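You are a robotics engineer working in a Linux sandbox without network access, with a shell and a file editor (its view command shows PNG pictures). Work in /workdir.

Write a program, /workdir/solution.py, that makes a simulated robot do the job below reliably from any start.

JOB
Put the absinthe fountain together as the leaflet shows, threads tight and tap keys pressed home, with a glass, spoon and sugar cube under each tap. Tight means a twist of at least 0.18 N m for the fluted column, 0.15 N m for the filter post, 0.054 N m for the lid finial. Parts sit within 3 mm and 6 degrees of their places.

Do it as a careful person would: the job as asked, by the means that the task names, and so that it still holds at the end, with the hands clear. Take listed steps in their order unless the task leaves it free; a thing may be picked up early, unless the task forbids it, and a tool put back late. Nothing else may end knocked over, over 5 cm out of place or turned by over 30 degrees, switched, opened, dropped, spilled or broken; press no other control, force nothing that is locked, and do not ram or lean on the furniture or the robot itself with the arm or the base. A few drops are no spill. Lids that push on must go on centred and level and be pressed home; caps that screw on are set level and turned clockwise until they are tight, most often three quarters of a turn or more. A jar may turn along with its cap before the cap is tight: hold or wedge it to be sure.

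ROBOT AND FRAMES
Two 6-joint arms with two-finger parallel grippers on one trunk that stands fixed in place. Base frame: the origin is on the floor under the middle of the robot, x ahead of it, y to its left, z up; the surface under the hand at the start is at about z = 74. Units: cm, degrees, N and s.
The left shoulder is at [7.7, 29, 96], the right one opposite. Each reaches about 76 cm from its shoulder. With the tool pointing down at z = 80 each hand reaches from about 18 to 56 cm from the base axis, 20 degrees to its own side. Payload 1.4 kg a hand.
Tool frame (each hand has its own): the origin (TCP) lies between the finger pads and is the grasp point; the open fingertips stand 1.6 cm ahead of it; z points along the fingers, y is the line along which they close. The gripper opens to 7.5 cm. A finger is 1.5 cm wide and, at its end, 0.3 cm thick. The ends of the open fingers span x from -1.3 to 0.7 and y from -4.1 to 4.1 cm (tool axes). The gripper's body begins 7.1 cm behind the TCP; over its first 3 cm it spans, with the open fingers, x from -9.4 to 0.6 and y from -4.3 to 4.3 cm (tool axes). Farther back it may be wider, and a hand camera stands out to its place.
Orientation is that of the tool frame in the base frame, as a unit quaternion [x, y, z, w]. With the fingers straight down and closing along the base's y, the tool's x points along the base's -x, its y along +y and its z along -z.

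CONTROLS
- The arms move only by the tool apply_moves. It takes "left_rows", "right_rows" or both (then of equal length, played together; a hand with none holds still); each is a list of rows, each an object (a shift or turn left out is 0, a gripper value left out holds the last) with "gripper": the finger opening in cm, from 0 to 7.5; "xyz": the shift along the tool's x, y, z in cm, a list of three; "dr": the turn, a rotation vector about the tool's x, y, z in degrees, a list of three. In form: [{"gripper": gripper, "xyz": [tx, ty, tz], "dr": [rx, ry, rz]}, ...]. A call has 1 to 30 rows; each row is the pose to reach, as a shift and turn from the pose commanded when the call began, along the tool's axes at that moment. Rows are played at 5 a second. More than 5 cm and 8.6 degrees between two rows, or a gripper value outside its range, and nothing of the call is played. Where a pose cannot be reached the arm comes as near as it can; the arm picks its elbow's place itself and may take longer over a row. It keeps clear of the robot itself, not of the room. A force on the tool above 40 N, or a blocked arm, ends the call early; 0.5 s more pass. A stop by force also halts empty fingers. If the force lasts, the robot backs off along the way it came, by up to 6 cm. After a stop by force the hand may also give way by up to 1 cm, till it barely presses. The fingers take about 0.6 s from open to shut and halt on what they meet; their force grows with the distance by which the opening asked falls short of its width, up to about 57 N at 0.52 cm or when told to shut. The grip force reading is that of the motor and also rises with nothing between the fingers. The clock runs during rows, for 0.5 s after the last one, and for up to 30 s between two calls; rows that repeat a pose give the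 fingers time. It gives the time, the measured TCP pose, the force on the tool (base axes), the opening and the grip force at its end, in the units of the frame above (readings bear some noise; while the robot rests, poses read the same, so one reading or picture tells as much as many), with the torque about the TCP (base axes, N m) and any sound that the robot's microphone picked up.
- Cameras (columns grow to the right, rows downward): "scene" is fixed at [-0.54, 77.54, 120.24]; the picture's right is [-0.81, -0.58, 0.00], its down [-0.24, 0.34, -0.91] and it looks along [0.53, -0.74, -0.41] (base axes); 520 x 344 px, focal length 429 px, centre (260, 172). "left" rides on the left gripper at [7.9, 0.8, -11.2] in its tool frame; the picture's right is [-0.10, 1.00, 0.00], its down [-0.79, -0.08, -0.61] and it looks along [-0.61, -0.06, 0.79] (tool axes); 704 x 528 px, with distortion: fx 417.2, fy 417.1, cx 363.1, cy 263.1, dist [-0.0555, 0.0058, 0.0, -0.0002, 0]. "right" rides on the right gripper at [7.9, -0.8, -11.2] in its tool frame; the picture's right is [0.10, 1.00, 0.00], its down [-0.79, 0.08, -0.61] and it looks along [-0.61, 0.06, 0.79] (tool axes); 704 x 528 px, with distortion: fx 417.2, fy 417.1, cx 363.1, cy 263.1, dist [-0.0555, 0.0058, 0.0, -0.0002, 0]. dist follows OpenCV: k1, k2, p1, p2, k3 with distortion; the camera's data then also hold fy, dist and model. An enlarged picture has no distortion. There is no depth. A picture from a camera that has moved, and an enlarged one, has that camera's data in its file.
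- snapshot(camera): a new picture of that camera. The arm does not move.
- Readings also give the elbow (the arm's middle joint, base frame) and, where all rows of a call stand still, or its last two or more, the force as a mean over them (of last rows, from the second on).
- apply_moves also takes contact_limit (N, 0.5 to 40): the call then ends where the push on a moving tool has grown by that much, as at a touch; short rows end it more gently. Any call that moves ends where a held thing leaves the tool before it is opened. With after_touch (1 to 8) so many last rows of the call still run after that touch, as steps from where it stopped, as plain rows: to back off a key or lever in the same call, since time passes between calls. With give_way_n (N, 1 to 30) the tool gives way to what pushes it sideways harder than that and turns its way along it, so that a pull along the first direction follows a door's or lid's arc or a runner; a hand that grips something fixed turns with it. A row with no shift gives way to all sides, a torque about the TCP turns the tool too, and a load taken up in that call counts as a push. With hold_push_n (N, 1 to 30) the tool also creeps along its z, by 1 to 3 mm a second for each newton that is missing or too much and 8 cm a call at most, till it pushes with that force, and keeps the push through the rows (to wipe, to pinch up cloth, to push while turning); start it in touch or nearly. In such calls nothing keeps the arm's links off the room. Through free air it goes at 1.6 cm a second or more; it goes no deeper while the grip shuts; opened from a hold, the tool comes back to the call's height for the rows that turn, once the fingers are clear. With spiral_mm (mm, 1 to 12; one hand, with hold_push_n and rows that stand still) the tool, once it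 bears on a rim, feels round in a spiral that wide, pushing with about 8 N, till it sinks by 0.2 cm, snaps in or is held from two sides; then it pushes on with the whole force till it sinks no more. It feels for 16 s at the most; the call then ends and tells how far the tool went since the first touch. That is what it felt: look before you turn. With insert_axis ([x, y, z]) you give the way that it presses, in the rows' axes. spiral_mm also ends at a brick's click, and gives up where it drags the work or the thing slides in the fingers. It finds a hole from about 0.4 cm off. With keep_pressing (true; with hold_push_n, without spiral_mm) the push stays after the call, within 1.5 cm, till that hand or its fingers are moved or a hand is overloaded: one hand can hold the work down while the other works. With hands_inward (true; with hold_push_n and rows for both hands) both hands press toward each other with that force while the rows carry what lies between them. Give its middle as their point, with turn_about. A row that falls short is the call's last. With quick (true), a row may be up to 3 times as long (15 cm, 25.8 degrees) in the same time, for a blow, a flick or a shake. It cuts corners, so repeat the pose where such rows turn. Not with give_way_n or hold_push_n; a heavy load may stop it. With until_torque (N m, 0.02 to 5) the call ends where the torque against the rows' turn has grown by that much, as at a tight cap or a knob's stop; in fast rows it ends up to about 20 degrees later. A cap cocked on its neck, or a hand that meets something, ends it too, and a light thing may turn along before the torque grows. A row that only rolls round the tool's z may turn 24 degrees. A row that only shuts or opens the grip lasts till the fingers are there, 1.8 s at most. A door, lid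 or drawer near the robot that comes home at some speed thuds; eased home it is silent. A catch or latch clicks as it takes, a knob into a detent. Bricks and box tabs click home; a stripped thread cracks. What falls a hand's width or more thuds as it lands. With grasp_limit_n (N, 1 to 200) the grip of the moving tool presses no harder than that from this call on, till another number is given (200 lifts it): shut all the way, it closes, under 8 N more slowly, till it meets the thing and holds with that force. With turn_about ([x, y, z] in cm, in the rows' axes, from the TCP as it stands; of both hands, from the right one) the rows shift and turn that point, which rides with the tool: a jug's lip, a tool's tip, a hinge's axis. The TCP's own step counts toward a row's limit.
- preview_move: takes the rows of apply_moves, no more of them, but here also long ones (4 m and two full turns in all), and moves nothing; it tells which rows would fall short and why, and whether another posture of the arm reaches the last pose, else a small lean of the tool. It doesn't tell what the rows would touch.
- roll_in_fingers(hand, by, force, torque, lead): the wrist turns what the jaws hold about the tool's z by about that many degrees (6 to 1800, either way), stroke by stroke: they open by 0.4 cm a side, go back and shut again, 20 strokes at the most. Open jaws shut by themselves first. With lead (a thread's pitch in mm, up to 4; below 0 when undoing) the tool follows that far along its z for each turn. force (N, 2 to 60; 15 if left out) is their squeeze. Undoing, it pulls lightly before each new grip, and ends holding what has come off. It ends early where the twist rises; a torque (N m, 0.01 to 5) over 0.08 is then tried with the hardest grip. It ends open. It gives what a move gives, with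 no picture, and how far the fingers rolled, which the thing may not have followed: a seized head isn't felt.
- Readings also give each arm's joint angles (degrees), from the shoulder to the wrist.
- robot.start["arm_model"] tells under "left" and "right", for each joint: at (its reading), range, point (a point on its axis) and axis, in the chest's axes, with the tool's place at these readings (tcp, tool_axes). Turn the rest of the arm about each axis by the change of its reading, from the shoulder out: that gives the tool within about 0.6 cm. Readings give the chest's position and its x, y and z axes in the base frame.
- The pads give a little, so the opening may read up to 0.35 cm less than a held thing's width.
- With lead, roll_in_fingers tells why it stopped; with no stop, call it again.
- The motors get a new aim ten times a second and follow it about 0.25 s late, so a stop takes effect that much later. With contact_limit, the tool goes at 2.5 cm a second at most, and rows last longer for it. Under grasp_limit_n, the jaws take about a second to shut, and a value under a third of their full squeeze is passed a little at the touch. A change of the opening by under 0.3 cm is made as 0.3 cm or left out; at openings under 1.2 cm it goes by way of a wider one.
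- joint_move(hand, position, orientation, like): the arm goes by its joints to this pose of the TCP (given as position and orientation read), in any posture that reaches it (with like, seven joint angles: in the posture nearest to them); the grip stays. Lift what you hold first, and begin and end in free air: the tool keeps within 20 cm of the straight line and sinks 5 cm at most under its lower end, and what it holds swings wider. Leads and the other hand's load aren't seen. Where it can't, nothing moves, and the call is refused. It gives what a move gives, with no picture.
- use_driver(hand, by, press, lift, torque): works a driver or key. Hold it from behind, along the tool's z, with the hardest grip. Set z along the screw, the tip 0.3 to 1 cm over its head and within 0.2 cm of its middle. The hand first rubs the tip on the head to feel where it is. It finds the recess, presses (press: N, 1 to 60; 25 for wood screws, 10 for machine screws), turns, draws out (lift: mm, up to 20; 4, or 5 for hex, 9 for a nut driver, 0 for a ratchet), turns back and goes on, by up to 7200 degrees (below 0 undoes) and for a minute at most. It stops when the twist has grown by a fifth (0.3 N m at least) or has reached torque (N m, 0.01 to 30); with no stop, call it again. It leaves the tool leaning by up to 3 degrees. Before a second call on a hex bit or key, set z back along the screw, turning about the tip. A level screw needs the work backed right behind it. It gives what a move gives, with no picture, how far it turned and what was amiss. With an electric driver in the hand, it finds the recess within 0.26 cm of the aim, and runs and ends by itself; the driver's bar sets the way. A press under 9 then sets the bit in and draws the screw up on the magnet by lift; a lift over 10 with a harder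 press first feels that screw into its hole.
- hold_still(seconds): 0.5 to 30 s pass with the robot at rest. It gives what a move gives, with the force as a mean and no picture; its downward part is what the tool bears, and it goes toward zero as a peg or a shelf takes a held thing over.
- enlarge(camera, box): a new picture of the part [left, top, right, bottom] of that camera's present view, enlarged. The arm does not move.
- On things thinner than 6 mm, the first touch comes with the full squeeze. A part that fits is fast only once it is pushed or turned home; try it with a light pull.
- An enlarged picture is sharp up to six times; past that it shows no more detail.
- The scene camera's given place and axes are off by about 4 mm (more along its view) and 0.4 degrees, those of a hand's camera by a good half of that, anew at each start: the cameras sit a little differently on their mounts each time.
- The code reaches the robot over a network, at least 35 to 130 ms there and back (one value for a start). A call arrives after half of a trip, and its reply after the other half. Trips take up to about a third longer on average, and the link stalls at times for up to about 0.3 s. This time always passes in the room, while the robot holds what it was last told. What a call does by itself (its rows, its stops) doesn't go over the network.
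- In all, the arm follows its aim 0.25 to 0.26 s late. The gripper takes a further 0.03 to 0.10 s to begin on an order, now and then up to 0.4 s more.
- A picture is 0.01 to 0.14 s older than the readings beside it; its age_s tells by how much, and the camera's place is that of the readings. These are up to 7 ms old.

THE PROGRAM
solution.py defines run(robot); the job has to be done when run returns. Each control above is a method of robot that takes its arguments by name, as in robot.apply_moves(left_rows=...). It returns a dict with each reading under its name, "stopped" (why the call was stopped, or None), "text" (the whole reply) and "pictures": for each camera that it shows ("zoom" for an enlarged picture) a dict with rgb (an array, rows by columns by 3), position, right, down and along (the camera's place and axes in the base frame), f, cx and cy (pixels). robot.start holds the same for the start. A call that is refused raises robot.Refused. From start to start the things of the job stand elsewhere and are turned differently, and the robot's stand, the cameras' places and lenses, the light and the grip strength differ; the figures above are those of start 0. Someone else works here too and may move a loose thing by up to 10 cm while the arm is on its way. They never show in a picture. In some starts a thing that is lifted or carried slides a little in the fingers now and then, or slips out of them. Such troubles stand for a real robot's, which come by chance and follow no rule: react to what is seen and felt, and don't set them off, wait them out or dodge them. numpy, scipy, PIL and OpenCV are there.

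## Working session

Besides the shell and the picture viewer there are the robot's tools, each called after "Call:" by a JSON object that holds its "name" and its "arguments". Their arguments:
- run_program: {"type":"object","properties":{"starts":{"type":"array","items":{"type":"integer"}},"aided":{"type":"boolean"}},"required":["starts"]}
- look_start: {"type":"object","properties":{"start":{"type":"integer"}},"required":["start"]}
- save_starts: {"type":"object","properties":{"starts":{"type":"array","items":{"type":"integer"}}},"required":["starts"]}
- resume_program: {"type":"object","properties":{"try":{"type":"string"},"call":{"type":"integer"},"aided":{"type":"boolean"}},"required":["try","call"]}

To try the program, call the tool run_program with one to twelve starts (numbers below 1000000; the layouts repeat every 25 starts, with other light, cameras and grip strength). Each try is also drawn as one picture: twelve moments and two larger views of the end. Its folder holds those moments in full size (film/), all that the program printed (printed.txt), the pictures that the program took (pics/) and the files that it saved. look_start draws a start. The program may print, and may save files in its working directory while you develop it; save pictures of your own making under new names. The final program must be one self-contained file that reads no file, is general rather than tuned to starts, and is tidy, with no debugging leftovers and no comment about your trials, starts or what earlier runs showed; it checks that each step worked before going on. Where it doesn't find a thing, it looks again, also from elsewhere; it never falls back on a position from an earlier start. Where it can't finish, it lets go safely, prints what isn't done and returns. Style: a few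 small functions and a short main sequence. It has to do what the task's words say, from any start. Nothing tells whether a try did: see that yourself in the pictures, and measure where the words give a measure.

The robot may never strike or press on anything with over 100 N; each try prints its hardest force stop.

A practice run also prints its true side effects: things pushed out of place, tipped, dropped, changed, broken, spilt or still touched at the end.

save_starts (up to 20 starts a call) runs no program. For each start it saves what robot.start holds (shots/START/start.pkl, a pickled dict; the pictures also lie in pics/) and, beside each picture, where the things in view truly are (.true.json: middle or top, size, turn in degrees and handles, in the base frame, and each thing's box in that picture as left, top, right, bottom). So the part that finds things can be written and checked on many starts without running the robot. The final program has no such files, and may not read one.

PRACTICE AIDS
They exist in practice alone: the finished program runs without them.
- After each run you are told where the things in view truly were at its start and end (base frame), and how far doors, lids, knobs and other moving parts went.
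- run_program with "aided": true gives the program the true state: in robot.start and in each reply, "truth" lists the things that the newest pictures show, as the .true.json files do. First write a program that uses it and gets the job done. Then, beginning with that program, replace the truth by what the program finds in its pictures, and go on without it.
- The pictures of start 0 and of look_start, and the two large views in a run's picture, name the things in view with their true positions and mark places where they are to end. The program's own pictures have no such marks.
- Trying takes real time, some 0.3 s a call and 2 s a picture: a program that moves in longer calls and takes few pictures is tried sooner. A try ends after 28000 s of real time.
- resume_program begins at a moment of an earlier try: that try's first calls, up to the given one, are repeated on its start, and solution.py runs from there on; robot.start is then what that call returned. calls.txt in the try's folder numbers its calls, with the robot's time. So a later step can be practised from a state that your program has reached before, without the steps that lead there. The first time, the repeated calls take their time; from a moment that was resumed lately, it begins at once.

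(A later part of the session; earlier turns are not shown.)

```bash
cd /workdir && cat src/f_motion.py src/c_arm.py
```

```text
# ---------------------------------------------------------------- moving the arms

STIFFNESS = np.radians([80, 78, 80, 11, 10, 10])  # N m per degree
DEAD_BAND = np.array([0.12, 0.4, 0.22, 0.17, 0.18, 0.19])
SLAB, TRUNK = box((-20, 16), (-45, 45), (78.5, 85.6), 50), box((-20, 5), (-14, 14), (70, 104), 50)
UNSEEN = thinned(box((17, 90), (-60, 60), (TABLE, TABLE + 20), 50).surface(2.5), 2)
MOUNT = Shape(bulk=[rod((0, 0, -10), (0, 0, 4), 4.6)], step=1.5)
WIDE = 7.5


def camera_pose(data):
    T = pose(data["position"])
    T[:3, :3] = Rotation.from_matrix(np.c_[data["right"], data["down"], data["along"]]).as_matrix()
    return T


class Arm:
    """One arm. Its methods take true poses and joint angles, and make up for the arm's errors."""

    def __init__(self, world, name, side):
        self.world, self.name, self.side = world, name, side
        start, belief = world.robot.start, world.belief
        self.origin = pose((6, 30 * side, 96))
        self.shoulder = Body(belief, "shoulder", self.origin, [0.5, 0.8, 0.5, 1.2, 0.8, 0.6])
        self.tool = Joints(belief, side, self.shoulder)
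        self.held, self.hold, self.bias, self.squeeze = None, None, np.zeros(6), 200
        self.sense(start)
        self.command = self.trimmed = self.tool.read
        mount = inv(self.origin @ forward(side, self.command)) @ camera_pose(start["pictures"][name])
        self.camera = Body(belief, name, mount, [0.25, 0.25, 0.25, 0.12, 0.12, 0.12], self.tool)

    @property
    def other(self):
        return next(arm for arm in self.world.arms if arm is not self)

    def sense(self, reply):
        q = np.delete(reply[self.name + "_joint angles"], 2)
        miss = reply[self.name + "_position"] - (self.origin @ forward(self.side, q))[:3, 3]
        q = q + np.degrees(np.linalg.pinv(levers(self.side, q).T) @ miss)
        self.opening = reply[self.name + "_grip_width"]
        self.tool.sense(q, -self.torques(q, 0))
        self.state = q, self.opening

    def torques(self, q, push):
        """The joint torques that bear the held thing and push down with that force."""
        if self.held is None:
            return levers(self.side, q) @ UP * -push / 100
        return levers(self.side, q, self.load_at(np.eye(4))) @ UP * (WEIGHTS.get(self.held.kind, 0) - push) / 100

    def load_at(self, T):
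        """The middle of the held thing, for a pose of the tool."""
        return apply(T @ self.held.local, self.held.shape.middle)

    def postures(self, poses):
        return inverse(self.side, inv(self.shoulder.pose) @ poses)

    def solve(self, T):
        """The joint angles for a tool pose, or None if it is out of reach."""
        q = self.postures(T)
        return q if self.slack(q) > 0 else None

    def slack(self, q):
        """How many degrees are left to the nearest joint limit or singular posture."""
        q = q - self.tool.offsets
        return np.nan_to_num(np.minimum(q - LIMITS[:, 0], LIMITS[:, 1] - q).min(-1), nan=-99)

    def pose_at(self, q):
        return self.shoulder.pose @ forward(self.side, q)

    def bodywork(self, q=None):
        """The arm's shapes, and where they are now or in another posture."""
        frames = self.shoulder.pose @ (self.tool.frames if q is None else links(self.side, q))
        T = frames[-1] @ HOME_TOOL
        return ([(FINGERS[s], T @ pose((0, s * self.opening / 2, 0))) for s in (1, -1)] + [(PALM, T), (STALK, T)]
                + [(shape, frames[k]) for k, shape in LINKS.items()])

    def play(self, commands, opening=None, **options):
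        """Sends joint commands as rows, with more rows between those that lie far apart."""
        rows, last = [], self.command
        for q in commands:
            step = untwist(inv(forward(self.side, last)) @ forward(self.side, q))
            rows += list(np.linspace(last, q, int(max(norm(step[:3]) / 7.5, norm(step[3:]) / 4.4)) + 2)[1:])
            last = q
        grip = {} if opening is None else {"gripper": float(np.clip(opening, 0, WIDE))}
        for chunk in np.array_split(rows, (len(rows) + 29) // 30):
            steps = [untwist(inv(forward(self.side, self.command)) @ forward(self.side, q)) for q in chunk]
            reply = self.world.robot.apply_moves(
                **{self.name + "_rows": [{"xyz": list(s[3:]), "dr": list(s[:3]), **grip} for s in steps]}, **options)
            for arm in self.world.arms:
                arm.sense(reply)
            why, short = reply["stopped"], "out of reach" in reply["text"]
            self.command = chunk[-1]
            if why or short:
                self.relax()
            if short and abs(self.command - chunk[-1]).max() > 8:
                why = "the arm fell short"
            if why and "left the tool" in why:
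                raise Lost(self.held, "a thing slipped from the fingers")
            if why:
                raise (Resisted if "torque grew" in why else Failed)(why)
        return reply

    def relax(self):
        """Commands the pose that the arm has got to; after a stop, the robot's own aim lies a little off it."""
        self.command, robot = self.tool.read, self.world.robot
        T = self.origin @ forward(self.side, self.command)
        with contextlib.suppress(robot.Refused):
            self.sense(robot.joint_move(hand=self.name, position=list(T[:3, 3]), like=list(np.insert(self.command, 2, 0)),
                                        orientation=list(Rotation.from_matrix(T[:3, :3]).as_quat())))

    def bias_at(self, q):
        """What has been learnt of the command's error holds only near the posture where it was learnt."""
        return self.bias * np.exp(-(norm(q - self.trimmed) / 50) ** 2)

    def follow(self, path, push=0, opening=None, grip_first=False, **options):
        """Goes through true joint angles. The commands lead by the joints' friction and by the load."""
        commands, last, lead = [self.command] * grip_first, self.tool.angles, np.zeros(6)
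        for q, force in zip(path, np.broadcast_to(push, len(path))):
            lead, last = np.clip(lead + (q - last) * 2.5, -DEAD_BAND, DEAD_BAND), q
            commands.append(self.tool.reading_for(q) + lead + self.bias_at(q) + self.torques(q, force) / STIFFNESS)
        return self.play(commands, opening, **options)

    def line(self, start, goal, step=1.0):
        """Joint angles along the straight way between two poses, or None."""
        turn, shift = turn_of(inv(start) @ goal), goal[:3, 3] - start[:3, 3]
        n = int(max(norm(shift), norm(turn) / 4) / step) + 1
        path = [self.solve(moved(start @ pose(turn=turn * t), start[:3, 3] + shift * t)) for t in np.arange(1, n + 1) / n]
        return None if any(q is None for q in path) else path

    def slide(self, goal, step=1.0, push=0, **options):
        """Goes straight to a pose nearby."""
        path = self.line(self.tool.pose, goal, step)
        if path is None:
            raise Failed("a place is out of reach")
        return self.follow(path + path[-1:], push, **options)

    def glide(self, goal, step=1.0):
        """Goes straight to a pose in free air."""
        self.slide(goal, step)
        self.trim(self.solve(goal))

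    def trim(self, wanted):
        """Learns from what a move in free air has left over."""
        if norm((self.pose_at(wanted) - self.tool.pose)[:3, 3]) > 2.5:
            self.relax()
            raise Failed("something holds the hand back")
        error = wanted - self.tool.angles
        self.bias, self.trimmed = np.clip(self.bias_at(wanted) + error - 0.7 * np.clip(error, -0.3, 0.3), -4, 4), wanted

    def settle(self, goal, point=(0, 0, 0), near=0.07, tries=5):
        """Corrects the pose in free air till a point of the tool is where it should be."""
        for _ in range(tries):
            miss = apply(goal, point) - apply(self.tool.pose, point)
            if norm(miss * (1, 1, 0.5)) < near and norm(turn_of(inv(goal) @ self.tool.pose)) < 0.7:
                return
            self.glide(goal)

    def grip(self, opening, squeeze=None, rows=2):
        self.squeeze = squeeze or self.squeeze
        return self.play([self.command] * rows, opening, grasp_limit_n=self.squeeze)

    def soar(self):
        """Takes the hand as high as it gets on a straight way."""
        ways = [path for _, path, _ in Space(self).exits(self.tool.pose, self.tool.angles, 4, self.opening)]
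        self.follow(max(ways, key=lambda path: self.pose_at(path[-1])[2, 3]))

    def travel(self, goal, opening=None, whole=True):
        """Goes to a pose by a way that keeps clear of everything; if not the whole way, then up to its narrow end."""
        space = Space(self, opening)
        out, rest, home = space.route(goal, 4.0)
        if out and len(space.openings) > 1:
            self.follow(out)
            out = []
        rest += home * whole
        self.follow(out + rest + rest[-1:], opening=opening)
        self.trim(rest[-1])

    def approach(self, *way):
        """Travels to a pose. If need be, the other arm makes way for a while."""
        try:
            self.travel(*way)
        except Blocked:
            post = self.other.tool.pose
            self.world.park(self.other)
            self.travel(*way)
            with contextlib.suppress(Blocked):
                self.other.travel(post)


class Space:
    """What one arm has to keep clear of: the things, and the other arm in some postures (None: as it stands)."""

    def __init__(self, arm, opening=None, touching=(), postures=(None,), ignoring=()):
        self.arm, self.brink = arm, 0
        things = [t for t in arm.world.things if t is not arm.held and t not in ignoring]
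        other = [apply(T, shape.cloud) for q in postures for shape, T in arm.other.bodywork(q)]
        other += [apply(a.shoulder.pose, MOUNT.cloud) for a in arm.world.arms] + [UNSEEN] * arm.world.wary
        self.trees = [cKDTree(np.concatenate([apply(t.pose, t.shape.cloud) for t in things if t not in spared] + other),
                              balanced_tree=False, compact_nodes=False) for spared in (touching, ())]
        self.openings = [arm.opening] + ([] if opening is None or abs(opening - arm.opening) < 0.3 else [opening])
        self.load = np.zeros((0, 4))
        if arm.held:
            self.load = np.pad(apply(arm.held.local, thinned(arm.held.shape.cloud, 0.6)), ((0, 0), (0, 1)))

    def room(self, q, openings=None):
        """The least distance to anything, up to 5 cm. The fingers and their load may meet what they are to touch."""
        arm = self.arm
        frames = arm.shoulder.pose @ links(arm.side, q)
        T, widths = frames[-1] @ HOME_TOOL, openings or self.openings
        if arm.held and (arm.held.kind == "glass" and lean(T @ arm.held.local) > 25 or arm.load_at(T)[0] < self.brink):
            return -1
        fingers = np.concatenate([(FINGER_BALLS + (0, w / 2, 0, 0)) * (1, s, 1, 1) for w in widths for s in (1, -1)])
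        room = min(5.0, 0.3 + 5 * (apply(T, fingers[:, :3])[:, 2].min() - TABLE))
        if T[0, 3] < 38 and T[2, 3] < 100:  # the robot guards its own stand by the readings
            hand, read = np.r_[fingers, PALM_BALLS], arm.origin @ forward(arm.side, q - arm.tool.offsets)
            room = min(room, SLAB.gap(apply(read, hand[:, :3])).min() - 0.7)
        groups = [(T, fingers), (T, self.load)], [(T, PALM_BALLS)] + [(frames[k], b) for k, b in LINK_BALLS.items()]
        for tree, group, table in zip(self.trees, groups, (TABLE - 1.2, TABLE)):
            points = np.concatenate([apply(T, b[:, :3]) for T, b in group])
            gaps = np.min([tree.query(points, eps=0.15, distance_upper_bound=max(room, 0) + 1)[0], SLAB.gap(points) + 0.5,
                           TRUNK.gap(points), points[:, 2] - table], 0)
            room = min(room, (gaps - np.concatenate([b[:, 3] for _, b in group])).min())
        return room

    def walk(self, way, length, need, speed, openings=None):
        """Steps along a way (a function from 0..1 to joint angles), slowly where it is narrow; None if blocked."""
        path, t, step = [], 0.0, 0.5
        while t < 1:
            t = min(1.0, t + step / max(length, 0.01))
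            q = way(t)
            room = -1 if q is None else self.room(q, openings)
            if room < need:
                return None
            path.append(q)
            step = np.clip(0.8 * room, 0.6, min(speed, step + 0.25 * speed, 0.7 + 0.5 * length * (1 - t)))
        return path

    def exits(self, T, q, speed, opening):
        """Straight ways out from a pose, each as (cost, path, room at its end)."""
        room = self.room(q, [opening])
        out = [(0, [q], self.room(q))]
        back, level = -T[:3, 2], unit(-T[:3, 2] * (1, 1, 0) + 0.2 * T[:3, 0] * (1, 1, 0))
        shifts = [(UP * h, 0) for h in (3, 7, 12, 19)] + [(d * v, 0) for d in (5, 10) for v in (back, level)]
        for shift, tilt in shifts + [(UP * 10, 14), (UP * 10, 26), (UP * 7 + level * 7, 0)] if out[0][2] < 5 else []:
            turn = np.cross(UP, level) * tilt
            path = self.walk(lambda t: self.arm.solve(moved(pose(turn=t * turn) @ T, T[:3, 3] + t * shift)), norm(shift),
                             min(room - 0.25, 1) if room > 0.55 else room - 0.15, speed, [opening])
            if path:
                out.append((norm(shift) + tilt / 4, [q] + path, self.room(path[-1])))
        if max(end for _, _, end in out) < 0.7:
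            ways = [lambda t, v=v: self.arm.solve(moved(T, T[:3, 3] + t * v)) for v in circle(6, 2, n=8)[:-1]]
            for way in ways + [lambda t: q + 0.3 * t * (HOME_ANGLES - q)]:
                path = self.walk(way, 12, room - 0.15, speed, [opening])
                out += [(12, [q] + path, self.room(path[-1]))] if path else []
        return out

    def sweep(self, stops, need, speed):
        """The way through some postures with all joints turning evenly, or None."""
        path = []
        for a, b in zip(stops, stops[1:]):
            if min(self.room(a + (b - a) * t) for t in (0.5, 0.25, 0.75)) < need:
                return None
        for a, b in zip(stops, stops[1:]):
            poses = [forward(self.arm.side, q) for q in np.linspace(a, b, 5)]
            steps = [untwist(inv(x) @ y) for x, y in zip(poses, poses[1:])]
            length = 4 * max(max(norm(s[3:]), norm(s[:3]) / 1.9) for s in steps)
            part = self.walk(lambda t: a + (b - a) * t, length, need, speed)
            if part is None:
                return None
            path += part
        return path

    def detour(self, starts, ends, need, speed):
        """Lets ways branch out from two sets of postures till they meet. Gives the stops from a start to an end."""
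        trees = [[q] for q in starts], [[q] for q in ends]
        for n in range(500):
            mine, theirs = trees[n % 2], trees[1 - n % 2]
            way, size = mine[int(len(mine) * RNG.random() ** 0.6)], RNG.choice((0.35, 1))
            T, swing = self.arm.pose_at(way[-1]), pose(turn=size * RNG.normal(0, (7, 7, 18)))
            q = self.arm.solve(moved(swing @ T, T[:3, 3] + size * RNG.normal((-3, 0, 2), 6)) if n % 4 < 2 else
                               self.arm.pose_at(way[-1] + size * RNG.normal(0.15 * (HOME_ANGLES - way[-1]), 10)))
            if q is not None and self.room(q) > need and self.sweep([way[-1], q], need, speed):
                mine.append(way + [q])
                for other in sorted(theirs, key=lambda other: norm(other[-1] - q))[:2]:
                    if self.sweep([q, other[-1]], need, speed):
                        stops = (way + [q] + other[::-1])[::-1 if n % 2 else 1]
                        for k in range(len(stops) - 2, 0, -1):
                            if self.sweep([stops[k - 1], stops[k + 1]], need, speed):
                                del stops[k]
                        return stops

    def route(self, goal, speed):
        """The way to a pose in three parts: out from where the arm is, through the open, and in to the pose.

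        If it can, it carries nothing out beyond the table's edge.
        """
        arm, end, demands = self.arm, self.arm.solve(goal), [(2.0, 0), (1.2, 0), (0.7, 0)]
        if end is None or self.room(end, self.openings[-1:]) < 0.1:
            raise Blocked("a place is out of reach")
        exits = (self.exits(arm.tool.pose, arm.tool.angles, speed, self.openings[0]),
                 self.exits(goal, end, speed, self.openings[-1]))
        if arm.held:
            brink = min(arm.world.edge + 5, arm.load_at(arm.tool.pose)[0], arm.load_at(goal)[0]) - 0.7
            demands = [(2.0, brink), (1.2, brink)] + demands
        for need, self.brink in demands:
            outs, homes = ({tuple(path[-1]): (cost, path) for cost, path, _ in side if self.room(path[-1]) >= need}
                           for side in exits)
            pairs = sorted(itertools.product(outs, homes), key=lambda pair: outs[pair[0]][0] + homes[pair[1]][0])
            stops = next((pair for pair in np.array(pairs) if self.sweep(pair, need, speed)), None)
            if pairs and stops is None:
                stops = self.detour(np.array(list(outs)), np.array(list(homes)), need, speed)
            between = stops is not None and self.sweep(stops, need - 0.3, speed)
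            if between:
                return outs[tuple(stops[0])][1][1:], between, homes[tuple(stops[-1])][1][-2::-1]
        raise Blocked("found no free way")


# ---------------------------------------------------------------- the arms' geometry
# side is 1 for the left arm and -1 for the right; poses here are relative to the shoulder.

LIMITS = np.array([[-85, 85], [-86, 116], [30, 173], [-86, 86], [18, 162], [-116, 116]], float)
HOME_ANGLES = np.array([0, 0, 90, 90, 90, 0], float)
JOINT_POINTS = np.array([[0, 0, 0], [2, 0, 0], [2, 0, 26.4], [26.5, 0, 32.4], [26.5, 0, 25], [26.5, 0, 20]])
HOME_TOOL = pose((22.1, 0, 8.37), (0, 180, 0))
LINK_WEIGHTS = [(1, (2, 0, 13), 12), (2, (14, 0, 31), 10), (3, (27, 0, 27), 4.5), (4, (26.5, 0, 22), 4), (5, (26, 0, 16), 7)]


def joint_axes(side):
    return np.array([[0, 0, -side], [0, 1, 0], [0, 1, 0], [0, 1, 0], [side, 0, 0], [0, 0, side]], float)


def links(side, q):
    """How each link lies, as a motion from the home posture."""
    T, out = np.eye(4), []
    for point, axis, angle in zip(JOINT_POINTS, joint_axes(side), q - HOME_ANGLES):
        step = pose(turn=axis * angle)
        step[:3, 3] = point - step[:3, :3] @ point
        T = T @ step
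        out.append(T)
    return np.array(out)


def forward(side, q):
    return links(side, q)[-1] @ HOME_TOOL


def joint_lines(side, frames):
    """A point on each joint's axis, and that axis."""
    return (np.einsum("nij,nj->ni", frames[:, :3, :3], JOINT_POINTS) + frames[:, :3, 3],
            np.einsum("nij,nj->ni", frames[:, :3, :3], joint_axes(side)))


def levers(side, q, point=(0, 0, 0)):
    """How a point in tool axes moves per radian of each joint; also each joint's torque per force there."""
    frames = links(side, q)
    points, axes = joint_lines(side, frames)
    return np.cross(axes, apply(frames[-1] @ HOME_TOOL, point) - points)


def gravity_torques(side, q):
    frames, torques = links(side, q), np.zeros(6)
    points, axes = joint_lines(side, frames)
    for link, centre, weight in LINK_WEIGHTS:
        torques[:link + 1] -= weight * np.cross(axes, apply(frames[link], centre) - points)[:link + 1, 2] / 100
    return torques


def inverse(side, T):
    """The joint angles for tool poses; not numbers beyond the arm's length."""
    x, y, z, p = np.moveaxis(T[..., :3, :], (-1, -2), (0, 1))
    wrist = p - 4.4 * x - 16.63 * z
    h = np.arctan2(wrist[1], wrist[0])
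    c, s = np.cos(h), np.sin(h)
    dip = (np.arctan2(c * z[0] + s * z[1], z[2]) + 1) % (2 * np.pi) - 1
    u, v = np.hypot(*wrist[:2]) - 2 - 7.4 * np.sin(dip), wrist[2] - 7.4 * np.cos(dip)
    upper, fore = 26.4, np.hypot(24.5, 6)
    bend = (u * u + v * v - upper ** 2 - fore ** 2) / (2 * upper * fore)
    bend = np.arccos(np.where(abs(bend) < 1, bend, np.nan))
    q2 = np.arctan2(u, v) - np.arctan2(fore * np.sin(bend), upper + fore * np.cos(bend))
    q3 = bend + np.arctan2(6, 24.5)
    x0 = np.array([c * np.cos(dip), s * np.cos(dip), -np.sin(dip)])
    q5 = np.pi / 2 + side * np.arcsin(np.clip(c * z[1] - s * z[0], -1, 1))
    return np.degrees(np.stack([-side * h, q2, q3, dip - q2 - q3, q5, side * np.arctan2((y * x0).sum(0), (x * x0).sum(0))], -1))


def finger_hulls(sign):
    """One finger in tool axes, with its pad at y = 0."""
    tip = [(0.75, 0, 1.6), (0.75, 0.15, 1.6), (-0.3, 0, 1.6), (-0.3, 0.15, 1.6)]
    waist = [(0.75, 0, -1.3), (0.75, 0.62, -1.3), (-2.9, 0, -1.3), (-2.7, 0.5, -1.3)]
    knee = [(0.75, 0.05, -3.5), (0.75, 1.6, -3.5), (-4.9, 0.05, -3.5), (-4.7, 1.3, -3.5)]
    root = [(0.8, 0.2, -7), (0.8, 2.35, -7), (0.8, 2.35, -5.3), (-9.3, 0.2, -5.4), (-9.3, 2.35, -5.6), (-9.3, 2.35, -7),
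            (-9.3, 0.2, -7)]
    return [Hull(np.array(a + b) * (1, sign, 1), 2) for a, b in ((tip, waist), (waist, knee), (knee, root))]


def rod(a, b, r):
    """A six-sided bar from a to b."""
    a, b = np.array(a, float), np.array(b, float)
    u = unit(np.cross(b - a, (0.1, 1, 0.2)))
    ring = circle(r * 1.08, n=6)[:-1, :2] @ [u, unit(np.cross(b - a, u))]
    return Hull(np.r_[a + ring, b + ring], 5)


def balls(hull, step, radius):
    """Points over a hull's surface, each with the room that it needs."""
    points = thinned(hull.surface(step / 2), step)
    return np.c_[np.r_[points, hull.hull.points], np.full(len(points) + len(hull.hull.points), radius)]


FINGERS = {s: Shape(bulk=finger_hulls(s), step=2) for s in (1, -1)}
PALM = Shape(bulk=[box((-9.4, 1), (-4.3, 4.3), (-10.5, -6.2), 5), rod((-4.4, 0, -10), (-4.4, 0, -20), 2.9)], step=2)
STALK = Shape(bulk=[rod((-1.5, 0, -12), (8, 0, -12), 0.7),
                    Hull([(8.7 + x, y, -11.9 + z) for x, z in ((1.7, 0), (0, 1.7), (-1.7, 0), (0, -1.7)) for y in (-2, 2)], 5)],
              step=2)
LINKS = {1: Shape(bulk=[rod((2, 0, -8), (2, 0, 28), 4.5)], step=4), 2: Shape(bulk=[rod((0, 0, 29), (28, 0, 32.4), 4)], step=4),
         3: Shape(bulk=[rod((26.5, 0, 34), (26.5, 0, 25), 3.6), rod((29, 0, 25), (36.3, 0, 25), 3.2)], step=3)}
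FINGER_BALLS = np.concatenate([balls(h, *x) for h, x in zip(FINGERS[1].solids, ((0.45, 0), (0.7, 0.1), (1.4, 0.4)))])
PALM_BALLS = np.concatenate([balls(h, 1.6, 0.5) for h in PALM.solids + STALK.solids])
LINK_BALLS = {k: np.concatenate([balls(h, 2.2, 0.8) for h in LINKS[k].solids]) for k in (2, 3)}
```

```bash
cd /workdir && cat src/g_world.py; sed -n 150,372p src/h_find.py
```

```text
# ---------------------------------------------------------------- the robot's picture of the world

WEIGHTS = {"foot": 1.8, "column": 1.8, "knop": 0.2, "crosspiece": 1.7, "bowl": 2.0, "post": 0.7, "lid": 1.4, "finial": 0.5,
           "key": 0.3, "saucer": 0.65, "glass": 1.4, "spoon": 0.25}
# Tool poses (x, y, z, yaw, pitch, roll) from which the left hand's camera covers its half of the table.
SURVEY = [(44, 4, 100, 0, 70, 25), (28, -4, 100, -60, 80, -25), (20, 4, 100, 30, 90, 0), (36, 14, 106, -10, 58, -15),
          (44, 28, 100, 0, 60, 25), (48, 28, 104, -30, 70, -25), (44, 28, 100, 60, 80, -25), (36, 28, 100, 60, 88, -25),
          (20, 36, 100, -30, 80, 0), (32, 44, 100, -75, 88, -25)]
PARKED = (24, 42, 103, 20, 78, 0)
SEEN = 0.33  # the least score of a convincing fit
# How far a held part may slide, or swing round the fingertips; how far a loose one with clear edges may shift.
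SLIDES = [([3, 4, 3, 0.45, 0.2, 0.45], None), ([2, 10, 2, 0.4, 0.15, 0.4], 0.8 * UP)]
SHIFTS = [([0.5, 0.5, 4, 0.25, 0.25, 0.1], None)]
SHIFTY = ("foot", "knop", "crosspiece", "gasket", "post", "finial", "key", "saucer", "spoon", "sugar")


def mirrored(side, x, y, z, yaw, pitch, roll):
    return aimed((x, side * y, z), side * yaw, pitch, side * roll)


def lookouts(arm, point, slopes, distances):
    """Tool poses in reach from which the hand's camera looks at a point."""
    poses = []
    for yaw, slope, far in itertools.product(range(-120, 121, 15), slopes, distances):
        T = aimed((0, 0, 0), yaw, slope + 24)
        poses.append(moved(T, point - far * aimed(point, yaw, slope)[:3, 2] - (T @ arm.camera.local)[:3, 3]))
    return np.array(poses)[arm.slack(arm.postures(np.array(poses))) > 2]


def sight(camera, T, point, solids):
    """How well a camera at T would see the room round a point, past some solids; and in which direction it would look."""
    (column, row), spots = camera.lens.project(apply(inv(T), point)), point + circle(1.2, n=8)[:-1]
    hidden = np.any([shape.hides(apply(inv(X), spots), apply(inv(X), T[:3, 3])) for shape, X in solids], 0)
    ray = point - T[:3, 3]
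    return (1 - hidden.mean()) * (30 / norm(ray)) ** 0.4 * (40 < column < 660 and 40 < row < 260), unit(ray)


class World:
    """The arms, the cameras and the things on the table."""

    def __init__(self, robot):
        self.robot, self.belief, self.things, self.loose, self.wary = robot, Filter(), [], [], False
        self.arms = [Arm(self, "left", 1), Arm(self, "right", -1)]
        self.scene = Body(self.belief, "scene", camera_pose(robot.start["pictures"]["scene"]), [0.4] * 5 + [0.6])
        self.cameras = [self.scene] + [arm.camera for arm in self.arms]
        for camera in self.cameras:
            camera.lens = Picture(robot.start["pictures"][camera.kind], camera)

    def take(self, camera, box=None):
        """A new picture, enlarged if a box is given."""
        reply = self.robot.enlarge(camera=camera.kind, box=box) if box else self.robot.snapshot(camera=camera.kind)
        picture = Picture(next(iter(reply["pictures"].values())), camera)
        picture.postures = [arm.state for arm in self.arms]
        return picture

    def wake(self):
        """Lifts the hands from where they start, and shuts them."""
        for arm in self.arms:
            arm.follow(np.linspace(arm.tool.angles, arm.tool.angles - (0, 11, 0, 0, 0, 0), 4), opening=0)

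    def park(self, arm):
        """Takes a hand to its own side; with a load it stays over the table."""
        goal = pose((12 * bool(arm.held), 0, 0)) @ mirrored(arm.side, *PARKED)
        if norm(untwist(inv(goal) @ arm.tool.pose)) > 4:
            with contextlib.suppress(Blocked):
                arm.travel(goal, None if arm.held else 0)

    def free_arms(self):
        return [arm for arm in self.arms if arm.held is None]

    def stand_back(self):
        for arm in sorted(self.arms, key=lambda a: a.side * a.tool.pose[1, 3]):
            arm.soar()
            self.park(arm)

    @contextlib.contextmanager
    def aloft(self):
        """Keeps the hands above all things, while their places are in doubt."""
        was = self.wary
        if not was:
            self.stand_back()
        self.wary = True
        try:
            yield
        finally:
            self.wary = was

    def survey(self, jitter=0):
        """Pictures of the whole table from both hands."""
        pictures = []
        for arm in self.free_arms():
            self.park(arm.other)
            for view in SURVEY:
                with contextlib.suppress(Failed):
                    arm.travel(mirrored(arm.side, *(view + jitter * RNG.normal(0, (2, 2, 0.5, 6, 2, 6)))))
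                    pictures.append(self.take(arm.camera))
        return pictures

    def circle_round(self, subjects, point, count):
        """Takes the hands to places from which they look at a point on some things from different sides. Yields each one's camera."""
        solids, views, chosen = [(t.shape, t.pose) for t in self.things if t not in subjects] + [(SLAB, np.eye(4))], [], []
        for arm in self.free_arms():
            space = Space(arm, postures=())
            for T in lookouts(arm, point, (15, 28, 40, 52, 64), (32, 40, 48, 56)):
                if space.room(arm.solve(T)) > 2:
                    worth, ray = sight(arm.camera, T @ arm.camera.local, point, solids)
                    views.append([worth * (0.1 - ray[2]) ** 2 * RNG.uniform(0.8, 1), ray, arm, T])
        for _ in range(count if views else 0):
            worth, ray, arm, T = max(views, key=lambda view: view[0])
            chosen += [(arm, T)] * bool(worth)
            for view in views:
                view[0] *= min(1, 1.5 * norm(view[1] - ray))
        for arm, T in sorted(chosen, key=lambda view: (view[0].side, view[1][1, 3])):
            with contextlib.suppress(Failed):
                self.park(arm.other)
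                arm.travel(T, 0)
                yield arm.camera

    def blockers(self, camera, thing=None):
        """What may hide something from a camera, in its axes."""
        back = inv(camera.pose)
        solids = [(t.shape, t.pose) for t in self.things if t is not thing]
        for arm in self.arms:
            solids += arm.bodywork()[:3 if arm.camera is camera else None]
        return [(shape, back @ T) for shape, T in solids]

    def measure(self, picture, thing, least=SEEN, shape=None):
        """Fits a thing in a picture and, if that is convincing, corrects the estimates. Gives the fit."""
        T, H = self.belief.relative(thing, picture.camera)
        fit = Fit(picture, shape or thing.shape, T, H @ self.belief.cov @ H.T, self.blockers(picture.camera, thing))
        if fit.score > least:
            self.belief.update(H, fit.weight, fit.pull)
        return fit

    def weigh(self, pictures, thing):
        """Measures a thing in some pictures. Gives the share of its edges in view that they bear out, and its best score."""
        scores, counts = np.array([(fit.score, fit.count) for fit in (self.measure(picture, thing) for picture in pictures)]).T
        return scores @ counts / (counts.sum() + 20), scores.max()

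    def track(self, pictures, thing):
        """Measures a thing in some pictures and, if it fits poorly, tries whether it has slid. Gives its best score."""
        before, (share, score) = self.belief.save(), self.weigh(pictures, thing)
        slips = SLIDES if isinstance(thing.parent, Joints) else SHIFTS if thing.kind in SHIFTY else []
        best, bar = self.belief.save(), max(share + 0.1, 0.4)
        for slip, first in itertools.product(slips if 0 < share < 0.5 else [], range(len(pictures))):
            self.belief.restore(before)
            thing.loosen(*slip)
            result = self.weigh(pictures[first:] + pictures[:first], thing)
            if result[0] > bar:
                best, (bar, score) = self.belief.save(), result
        self.belief.restore(best)
        return score

    def shown(self, camera, points):
        """Where some points are in a camera's view; those outside it or hidden by an arm are left out."""
        seen = apply(inv(camera.pose), points)
        keep = camera.lens.inside(camera.lens.project(seen)) & (seen[:, 2] > 3)
        for shape, T in self.blockers(camera)[len(self.things):]:
            keep[keep] = ~shape.hides(apply(inv(T), seen[keep]), inv(T)[:3, 3])
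        return camera.lens.project(seen[keep]), seen[keep, 2]

    def close_up(self, camera, focus, margin=0.8):
        """An enlarged picture of the room round some points, or None if the camera sees too few of them."""
        (pixels, depths), size = self.shown(camera, focus), camera.lens.size
        if len(pixels) > 0.2 * len(focus):
            share = np.clip(((np.ptp(pixels, axis=0) + 2 * margin * camera.lens.f / depths.mean()) / size).max(), 0.14, 1)
            corner = np.clip((pixels.min(0) + pixels.max(0) - share * size) / 2, 0, size * (1 - share))
            return self.take(camera, [int(v) for v in np.r_[corner, corner + share * size]])

    def look(self, cameras, things, focus):
        """Measures things in enlarged pictures. Gives each thing's best score."""
        pictures = list(filter(None, (self.close_up(camera, focus) for camera in cameras)))
        return {thing: self.track(pictures, thing) if pictures else 0.0 for thing in things}

    def recall(self, pictures):
        """Yields earlier pictures one by one, while the arms' models stand as they stood for each."""
        for picture in pictures + [None]:
            for arm, (read, opening) in zip(self.arms, picture.postures if picture else [arm.state for arm in self.arms]):
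                arm.tool.sense(read)
                arm.opening = opening
            if picture:
                yield picture

    def place(self, pictures):
        """Notes where some pictures were taken from, and which of them the arms leave free."""
        for picture in self.recall(pictures):
            picture.pose, free = picture.camera.pose, np.ones(picture.size[::-1], np.uint8)
            for shape, T in self.blockers(picture.camera)[len(self.things):]:
                for corners in (apply(T, solid.hull.points) for solid in shape.solids):
                    if corners[:, 2].min() > 0.5:
                        cv2.fillConvexPoly(free, cv2.convexHull(picture.project(corners).astype(np.int32)), 0)
            picture.free = cv2.erode(free, np.ones((13, 13)), borderValue=0)
            for group, sign in ((inner, 0.5), (outer, -0.5)) if colour else ():
                for point in apply(spin(yaw), group):
                    add_shifted(score, self.colours[colour], point, sign / len(group))
            if span.max() > 17 and np.median(span) < 4:
                beyond = np.zeros((2, *score.shape), np.float32)
                for total, sign in zip(beyond, (0.6, -0.6)):
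                    add_shifted(total, score, apply(spin(yaw), sign * span * (span > 17)), 1)
                score -= 0.6 * beyond.max(0) * (span[2] < 17)
            turn[score > best] = yaw
            best = np.maximum(best, score)
        return best, turn


def add_shifted(total, field, offset, share):
    """Adds to each cell a share of the field's value at that offset from it."""
    steps = [int(round(d / CELL)) for d in offset[:2]]
    here, there = (tuple(slice(max(0, s * d), max(0, n + min(0, s * d))) for d, n in zip(steps, total.shape)) for s in (-1, 1))
    total[here] += np.float32(share) * field[there]


def footprint(cloud):
    """Some points of the table under a cloud's low part, and some just beside it."""
    cloud = cloud[cloud[:, 2] < 5, :2]
    spots = RNG.uniform(cloud.min(0) - 1.2, cloud.max(0) + 1.2, (1500, 2))
    gaps, spots = cKDTree(cloud).query(spots)[0], np.pad(spots, ((0, 0), (0, 1)))
    return spots[gaps < 0.2][:30], spots[(gaps > 0.55) & (gaps < 1.2)][:30]


# How each kind of thing looks from above: its colour, its yaws, and the tilts and heights at which it rests.
LOOKS = {
    "plinth": ("green", range(30, 151, 2), [(0, 0)]),
    "leaflet": ("white", range(-24, 25, 3), [(0, 0)]), "rack": ("warm", range(0, 360, 6), [(0, 0)]),
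    "rest": (None, [], []), "stand": (None, [], []), "spoon": (None, range(0, 360, 5), [(0, 1.5), (0, 0)]),
    "crosspiece": (None, range(0, 180, 3), [(0, 0)]), "gasket": ("red", [0], [(0, 1.4), (0, 0)]),
    "knop": ("green", range(190, 360, 20), [(0, 0)]), "sugar": ("white", range(0, 90, 15), [(0, 0)]),
    "bowl": (None, range(0, 360, 10), [(0, 0)]), "glass": (None, [0], [(0, 0)]), "saucer": (None, [0], [(0, 0)]),
    "lid": (None, [0], [(0, 0)]), "foot": (None, [0], [(0, 0)]), "post": ("warm", range(0, 360, 10), [(91, 0)]),
    "finial": ("warm", range(0, 360, 20), [(103, 0)]), "key": ("warm", range(0, 360, 15), [(104, 0)]),
    "column": (None, range(0, 360, 6), [(0, 1.8), (0, 0), (90, 0)]),
}
# The tilts and heights at which parts may also rest when they have fallen, or have been put down for a while.
FALLEN = {"crosspiece": [(90, 0), (180, 0), (270, 0)], "knop": [(90, 0)], "bowl": [(97, 0)], "post": [(0, 0)],
          "finial": [(0, 0)], "column": [(72, 0), (81, 0), (99, 0), (92, 1.1)]}
# The things, in the order in which they are sought. Those in one group look alike.
GROUPS = [["leaflet"], ["rack"], ["spoon"] * 2, ["rest"], ["gasket"], ["stand"], ["knop"], ["crosspiece"], ["post"], ["bowl"],
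          ["saucer"] * 2, ["sugar"] * 2, ["glass"] * 2, ["finial", "key", "key"], ["foot"], ["lid"], ["column"]]
# Things that are also sought by another that they lie on or under.
HINTS = {"rest": ("spoon", [(0, 2.7, -1.5), (0, -2.7, -1.5)]), "stand": ("gasket", [(0, 0, -1.4)]),
         "column": ("rack", [(7.3, 0, 1.8), (-7.3, 0, 1.8)])}
LOOSE = np.array([0.5, 0.5, 8, 0.5, 0.5, 0.05])


def spread_of(kind, T):
    """How uncertain a resting thing's pose is, when it has just been found."""
    return LOOSE + (lean(T) > 30) * np.array([7, 7, 0, 0.4, 0.4, 0.5] if SHAPES[kind].radius > 8 else [3, 3, 3, 0, 0, 0.08])


def lineage(thing):
    """A thing and all that it rides on."""
    return [thing] + lineage(thing.parent) if thing else []


def riders(world, thing):
    """A thing and all that rides on it."""
    return [t for t in world.things if thing in lineage(t)]


def points_of(thing):
    return apply(thing.pose, thing.shape.cloud[::len(thing.shape.cloud) // 150 + 1])


def best_views(pictures, shape, T, count):
    """The pictures that show most of a shape from nearest by."""
    points = apply(T, shape.cloud[::len(shape.cloud) // 40 + 1])
    worth = {p: sample(p, p.free, points[None])[1].mean() ** 2 / norm(p.pose[:3, 3] - points.mean(0)) for p in pictures}
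    return [p for p in sorted(pictures, key=worth.get, reverse=True)[:count] if worth[p] > 0.4 * max(worth.values())]


def likeness(pictures, kind, T, others):
    """How well a kind of thing at about T, among other things, fits the pictures."""
    shape = SHAPES[kind]
    A = adjoint(pose(shape.middle) @ moved(inv(T), 0))
    cov, scores = A @ np.diag(np.square(spread_of(kind, T) * 0.7)) @ A.T, []
    for p in best_views(pictures, shape, T, 3):
        blockers = [(t.shape, inv(p.pose) @ t.pose) for t in others]
        scores.append(Fit(p, shape, inv(p.pose) @ T, cov, blockers, rounds=2).score)
    return sum(scores) / (len(scores) + 0.2)


def candidates(view, kind, allowed, count, fallen):
    """The likeliest poses of a kind of thing, each with its score."""
    (colour, yaws, rests), out = LOOKS[kind], []
    for tilt, height in rests + FALLEN.get(kind, []) * bool(fallen):
        rest = rest_pose(kind, tilt, height)
        scores, turns = view.match(SHAPES[kind], rest, colour, [0] if SHAPES[kind].round and not tilt else yaws)
        scores[~allowed] = -9
        least = 0.55 * scores.max()
        for rank in range(count + (4 if fallen else 1)):
            cell = np.unravel_index(np.argmax(scores), scores.shape)
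            if scores[cell] < least and rank >= count:
                break
            for yaw in range(0, 360, 30) if kind in ("key", "finial") else [0]:
                out.append((scores[cell], pose((*view.cells[cell], TABLE), (0, 0, turns[cell] + yaw)) @ rest))
            scores[np.linalg.norm(view.cells - view.cells[cell], axis=-1) < 2.5] = -9
            scores[covered(view, [apply(out[-1][1], SHAPES[kind].cloud)])] = -9
    return out


def covered(view, clouds):
    """The cells that some clouds of points stand on."""
    taken = np.zeros(view.cells.shape[:2], np.uint8)
    for points in clouds:
        outline = cv2.convexHull(((points[:, 1::-1] - view.area[0, ::-1]) / CELL).astype(np.int32))
        cv2.fillConvexPoly(taken, outline, 1)
    return cv2.dilate(taken, np.ones((3, 3))) > 0


def seek(world, view, kinds, allowed, lost=None):
    """The likely places of some things, as (kind, pose, likeness): the best first, and no two at one spot."""
    others = [t for t in world.things if lost not in lineage(t) and t.kind != {"spoon": "rest", "gasket": "stand"}.get(kinds[0])]
    allowed = allowed & ~covered(view, [apply(t.pose, t.shape.cloud) for t in others])
    options = [(score, kind, T) for kind in set(kinds) for score, T in candidates(view, kind, allowed, len(kinds), lost)]
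    clue, offsets = HINTS.get(kinds[0], (None, []))
    options += [(0.2, kinds[0], t.pose @ pose(p)) for t in world.things if t.kind == clue for p in offsets]
    rated = [(likeness(view.pictures, kind, T, others), score, kind, T) for score, kind, T in options]
    spots, wanted = [], list(kinds) * (3 if lost else 1)
    for fit, score, kind, T in sorted(rated, key=lambda x: -x[0] - 0.5 * x[1]):
        middle = apply(T, SHAPES[kind].middle)
        if kind in wanted and all(norm(middle - spot) > 2 for spot in spots):
            wanted.remove(kind)
            spots.append(middle)
            yield kind, T, fit


def refine(world, pictures, things, count=5):
    """Measures things in the pictures that show them best."""
    views = {thing: best_views(pictures, thing.shape, thing.pose, count) for thing in things}
    for picture in world.recall(pictures):
        for thing in things:
            if picture in views[thing]:
                world.measure(picture, thing, 0.4)


def table_top(things):
    """The part of the table that the things stand on."""
    spots = np.concatenate([apply(t.pose, t.shape.cloud[::9]) * (1, 1, 0) for t in things])
    return Hull(np.r_[spots, spots + 200 * UP], 50)


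def take_stock(world, pictures):
    """Finds all the things in the survey's pictures, and by them the errors of the arms and cameras."""
    balance(world, pictures, AREA + [[20, 25], [-20, -20]])
    plinth = world.plinth = find_plinth(world, pictures)
    world.things.append(plinth)
    refine(world, pictures, [plinth], len(pictures))
    balance(world, pictures, plinth.position[:2] + [[-20], [20]])
    view = TopView(world, pictures, AREA)
    table, world.edge = view.table(), view.near_edge(plinth.position)
    for kinds in GROUPS:
        allowed = table & (view.cells[..., 0] > plinth.position[0]) if kinds == ["leaflet"] else table
        for kind, T, fit in list(seek(world, view, kinds, allowed)):
            thing = Body(world.belief, kind, T, np.zeros(6))
            thing.put(None, T, spread_of(kind, T))
            thing.doubtful = fit < 0.36
            world.things.append(thing)
    refine(world, pictures, world.things[1:])
    world.top = table_top(world.things)
    world.look([world.scene], [plinth], points_of(plinth))


def is_there(world, thing):
    """Whether a thing is seen to be where it is believed to be, in enlarged pictures from two new sides."""
    cameras = world.circle_round(riders(world, thing), thing.centre, 2)
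    scores = [world.look([camera], [thing], points_of(thing))[thing] for camera in cameras]
    return max(scores, default=0) > SEEN + 0.07 * (not thing.shape.clear)


def has_stayed(world, thing):
    """Whether a large thing is seen not to have shifted any way, from where the cameras are."""
    pictures = filter(None, (world.close_up(camera, points_of(thing)) for camera in world.cameras))
    fits = [world.measure(picture, thing, 0.45) for picture in pictures]
    return np.mean([fit.least for fit in fits if fit.score] or [0]) > 0.2


def view_round(world, thing, reach, count):
    """What enlarged pictures from several sides show of the table, up to some way round where a thing was last known."""
    spot = ground(thing.shape, thing.pose)[:3, 3]
    room = np.concatenate([spot + circle(r * reach, z, n=12) for r in (0.4, 0.8) for z in (0, thing.shape.middle[2] * 2)])
    pictures = [world.close_up(camera, room) for camera in world.circle_round(riders(world, thing), spot, count)]
    return TopView(world, list(filter(None, pictures)), spot[:2] + np.array([[-1], [1]]) * (reach + 2))


def tell_apart(world, things):
    """Makes sure from near by which of some look-alike things is the finial; the others are keys."""
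    views, found = {thing: view_round(world, thing, 4, 3) for thing in things}, {}
    for thing, kind in itertools.product(things, ("finial", "key")):
        near = np.linalg.norm(views[thing].cells - thing.centre[:2], axis=-1) < 1.5
        found[thing, kind] = next(seek(world, views[thing], [kind], near, thing), (kind, thing.pose, 0))
    finial = max(things, key=lambda thing: found[thing, "finial"][2] - found[thing, "key"][2])
    for thing in things:
        kind, T, fit = found[thing, "finial" if thing is finial else "key"]
        thing.kind, thing.shape, thing.doubtful = kind, SHAPES[kind], fit < 0.36
        thing.put(None, T, spread_of(kind, T))
        refine(world, views[thing].pictures, [thing])


def search(world, thing, near):
    """Seeks a thing round the place where it was last known, or else all over the table. Gives whether it is found."""
    view = view_round(world, thing, 11 + thing.shape.radius, 5) if near else TopView(world, world.survey(1), AREA)
    others = cKDTree([t.centre for t in world.things if t.kind in HOLDS and thing not in lineage(t)])
    for _, T, _ in seek(world, view, [thing.kind], near or view.table(), thing) if view.pictures else ():
        thing.put(None, T, spread_of(thing.kind, T))
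        refine(world, view.pictures, [thing])
        if is_there(world, thing) and others.query(thing.centre)[0] > 1.2:
            return True
    return False


def find_again(world, thing):
    """Finds a thing that is not where it was believed to be."""
    with world.aloft():
        if not (thing.parent and is_there(world, thing) or any(search(world, thing, near) for near in (True, False, False))):
            raise Failed(f"can't find the {thing.kind}")
```

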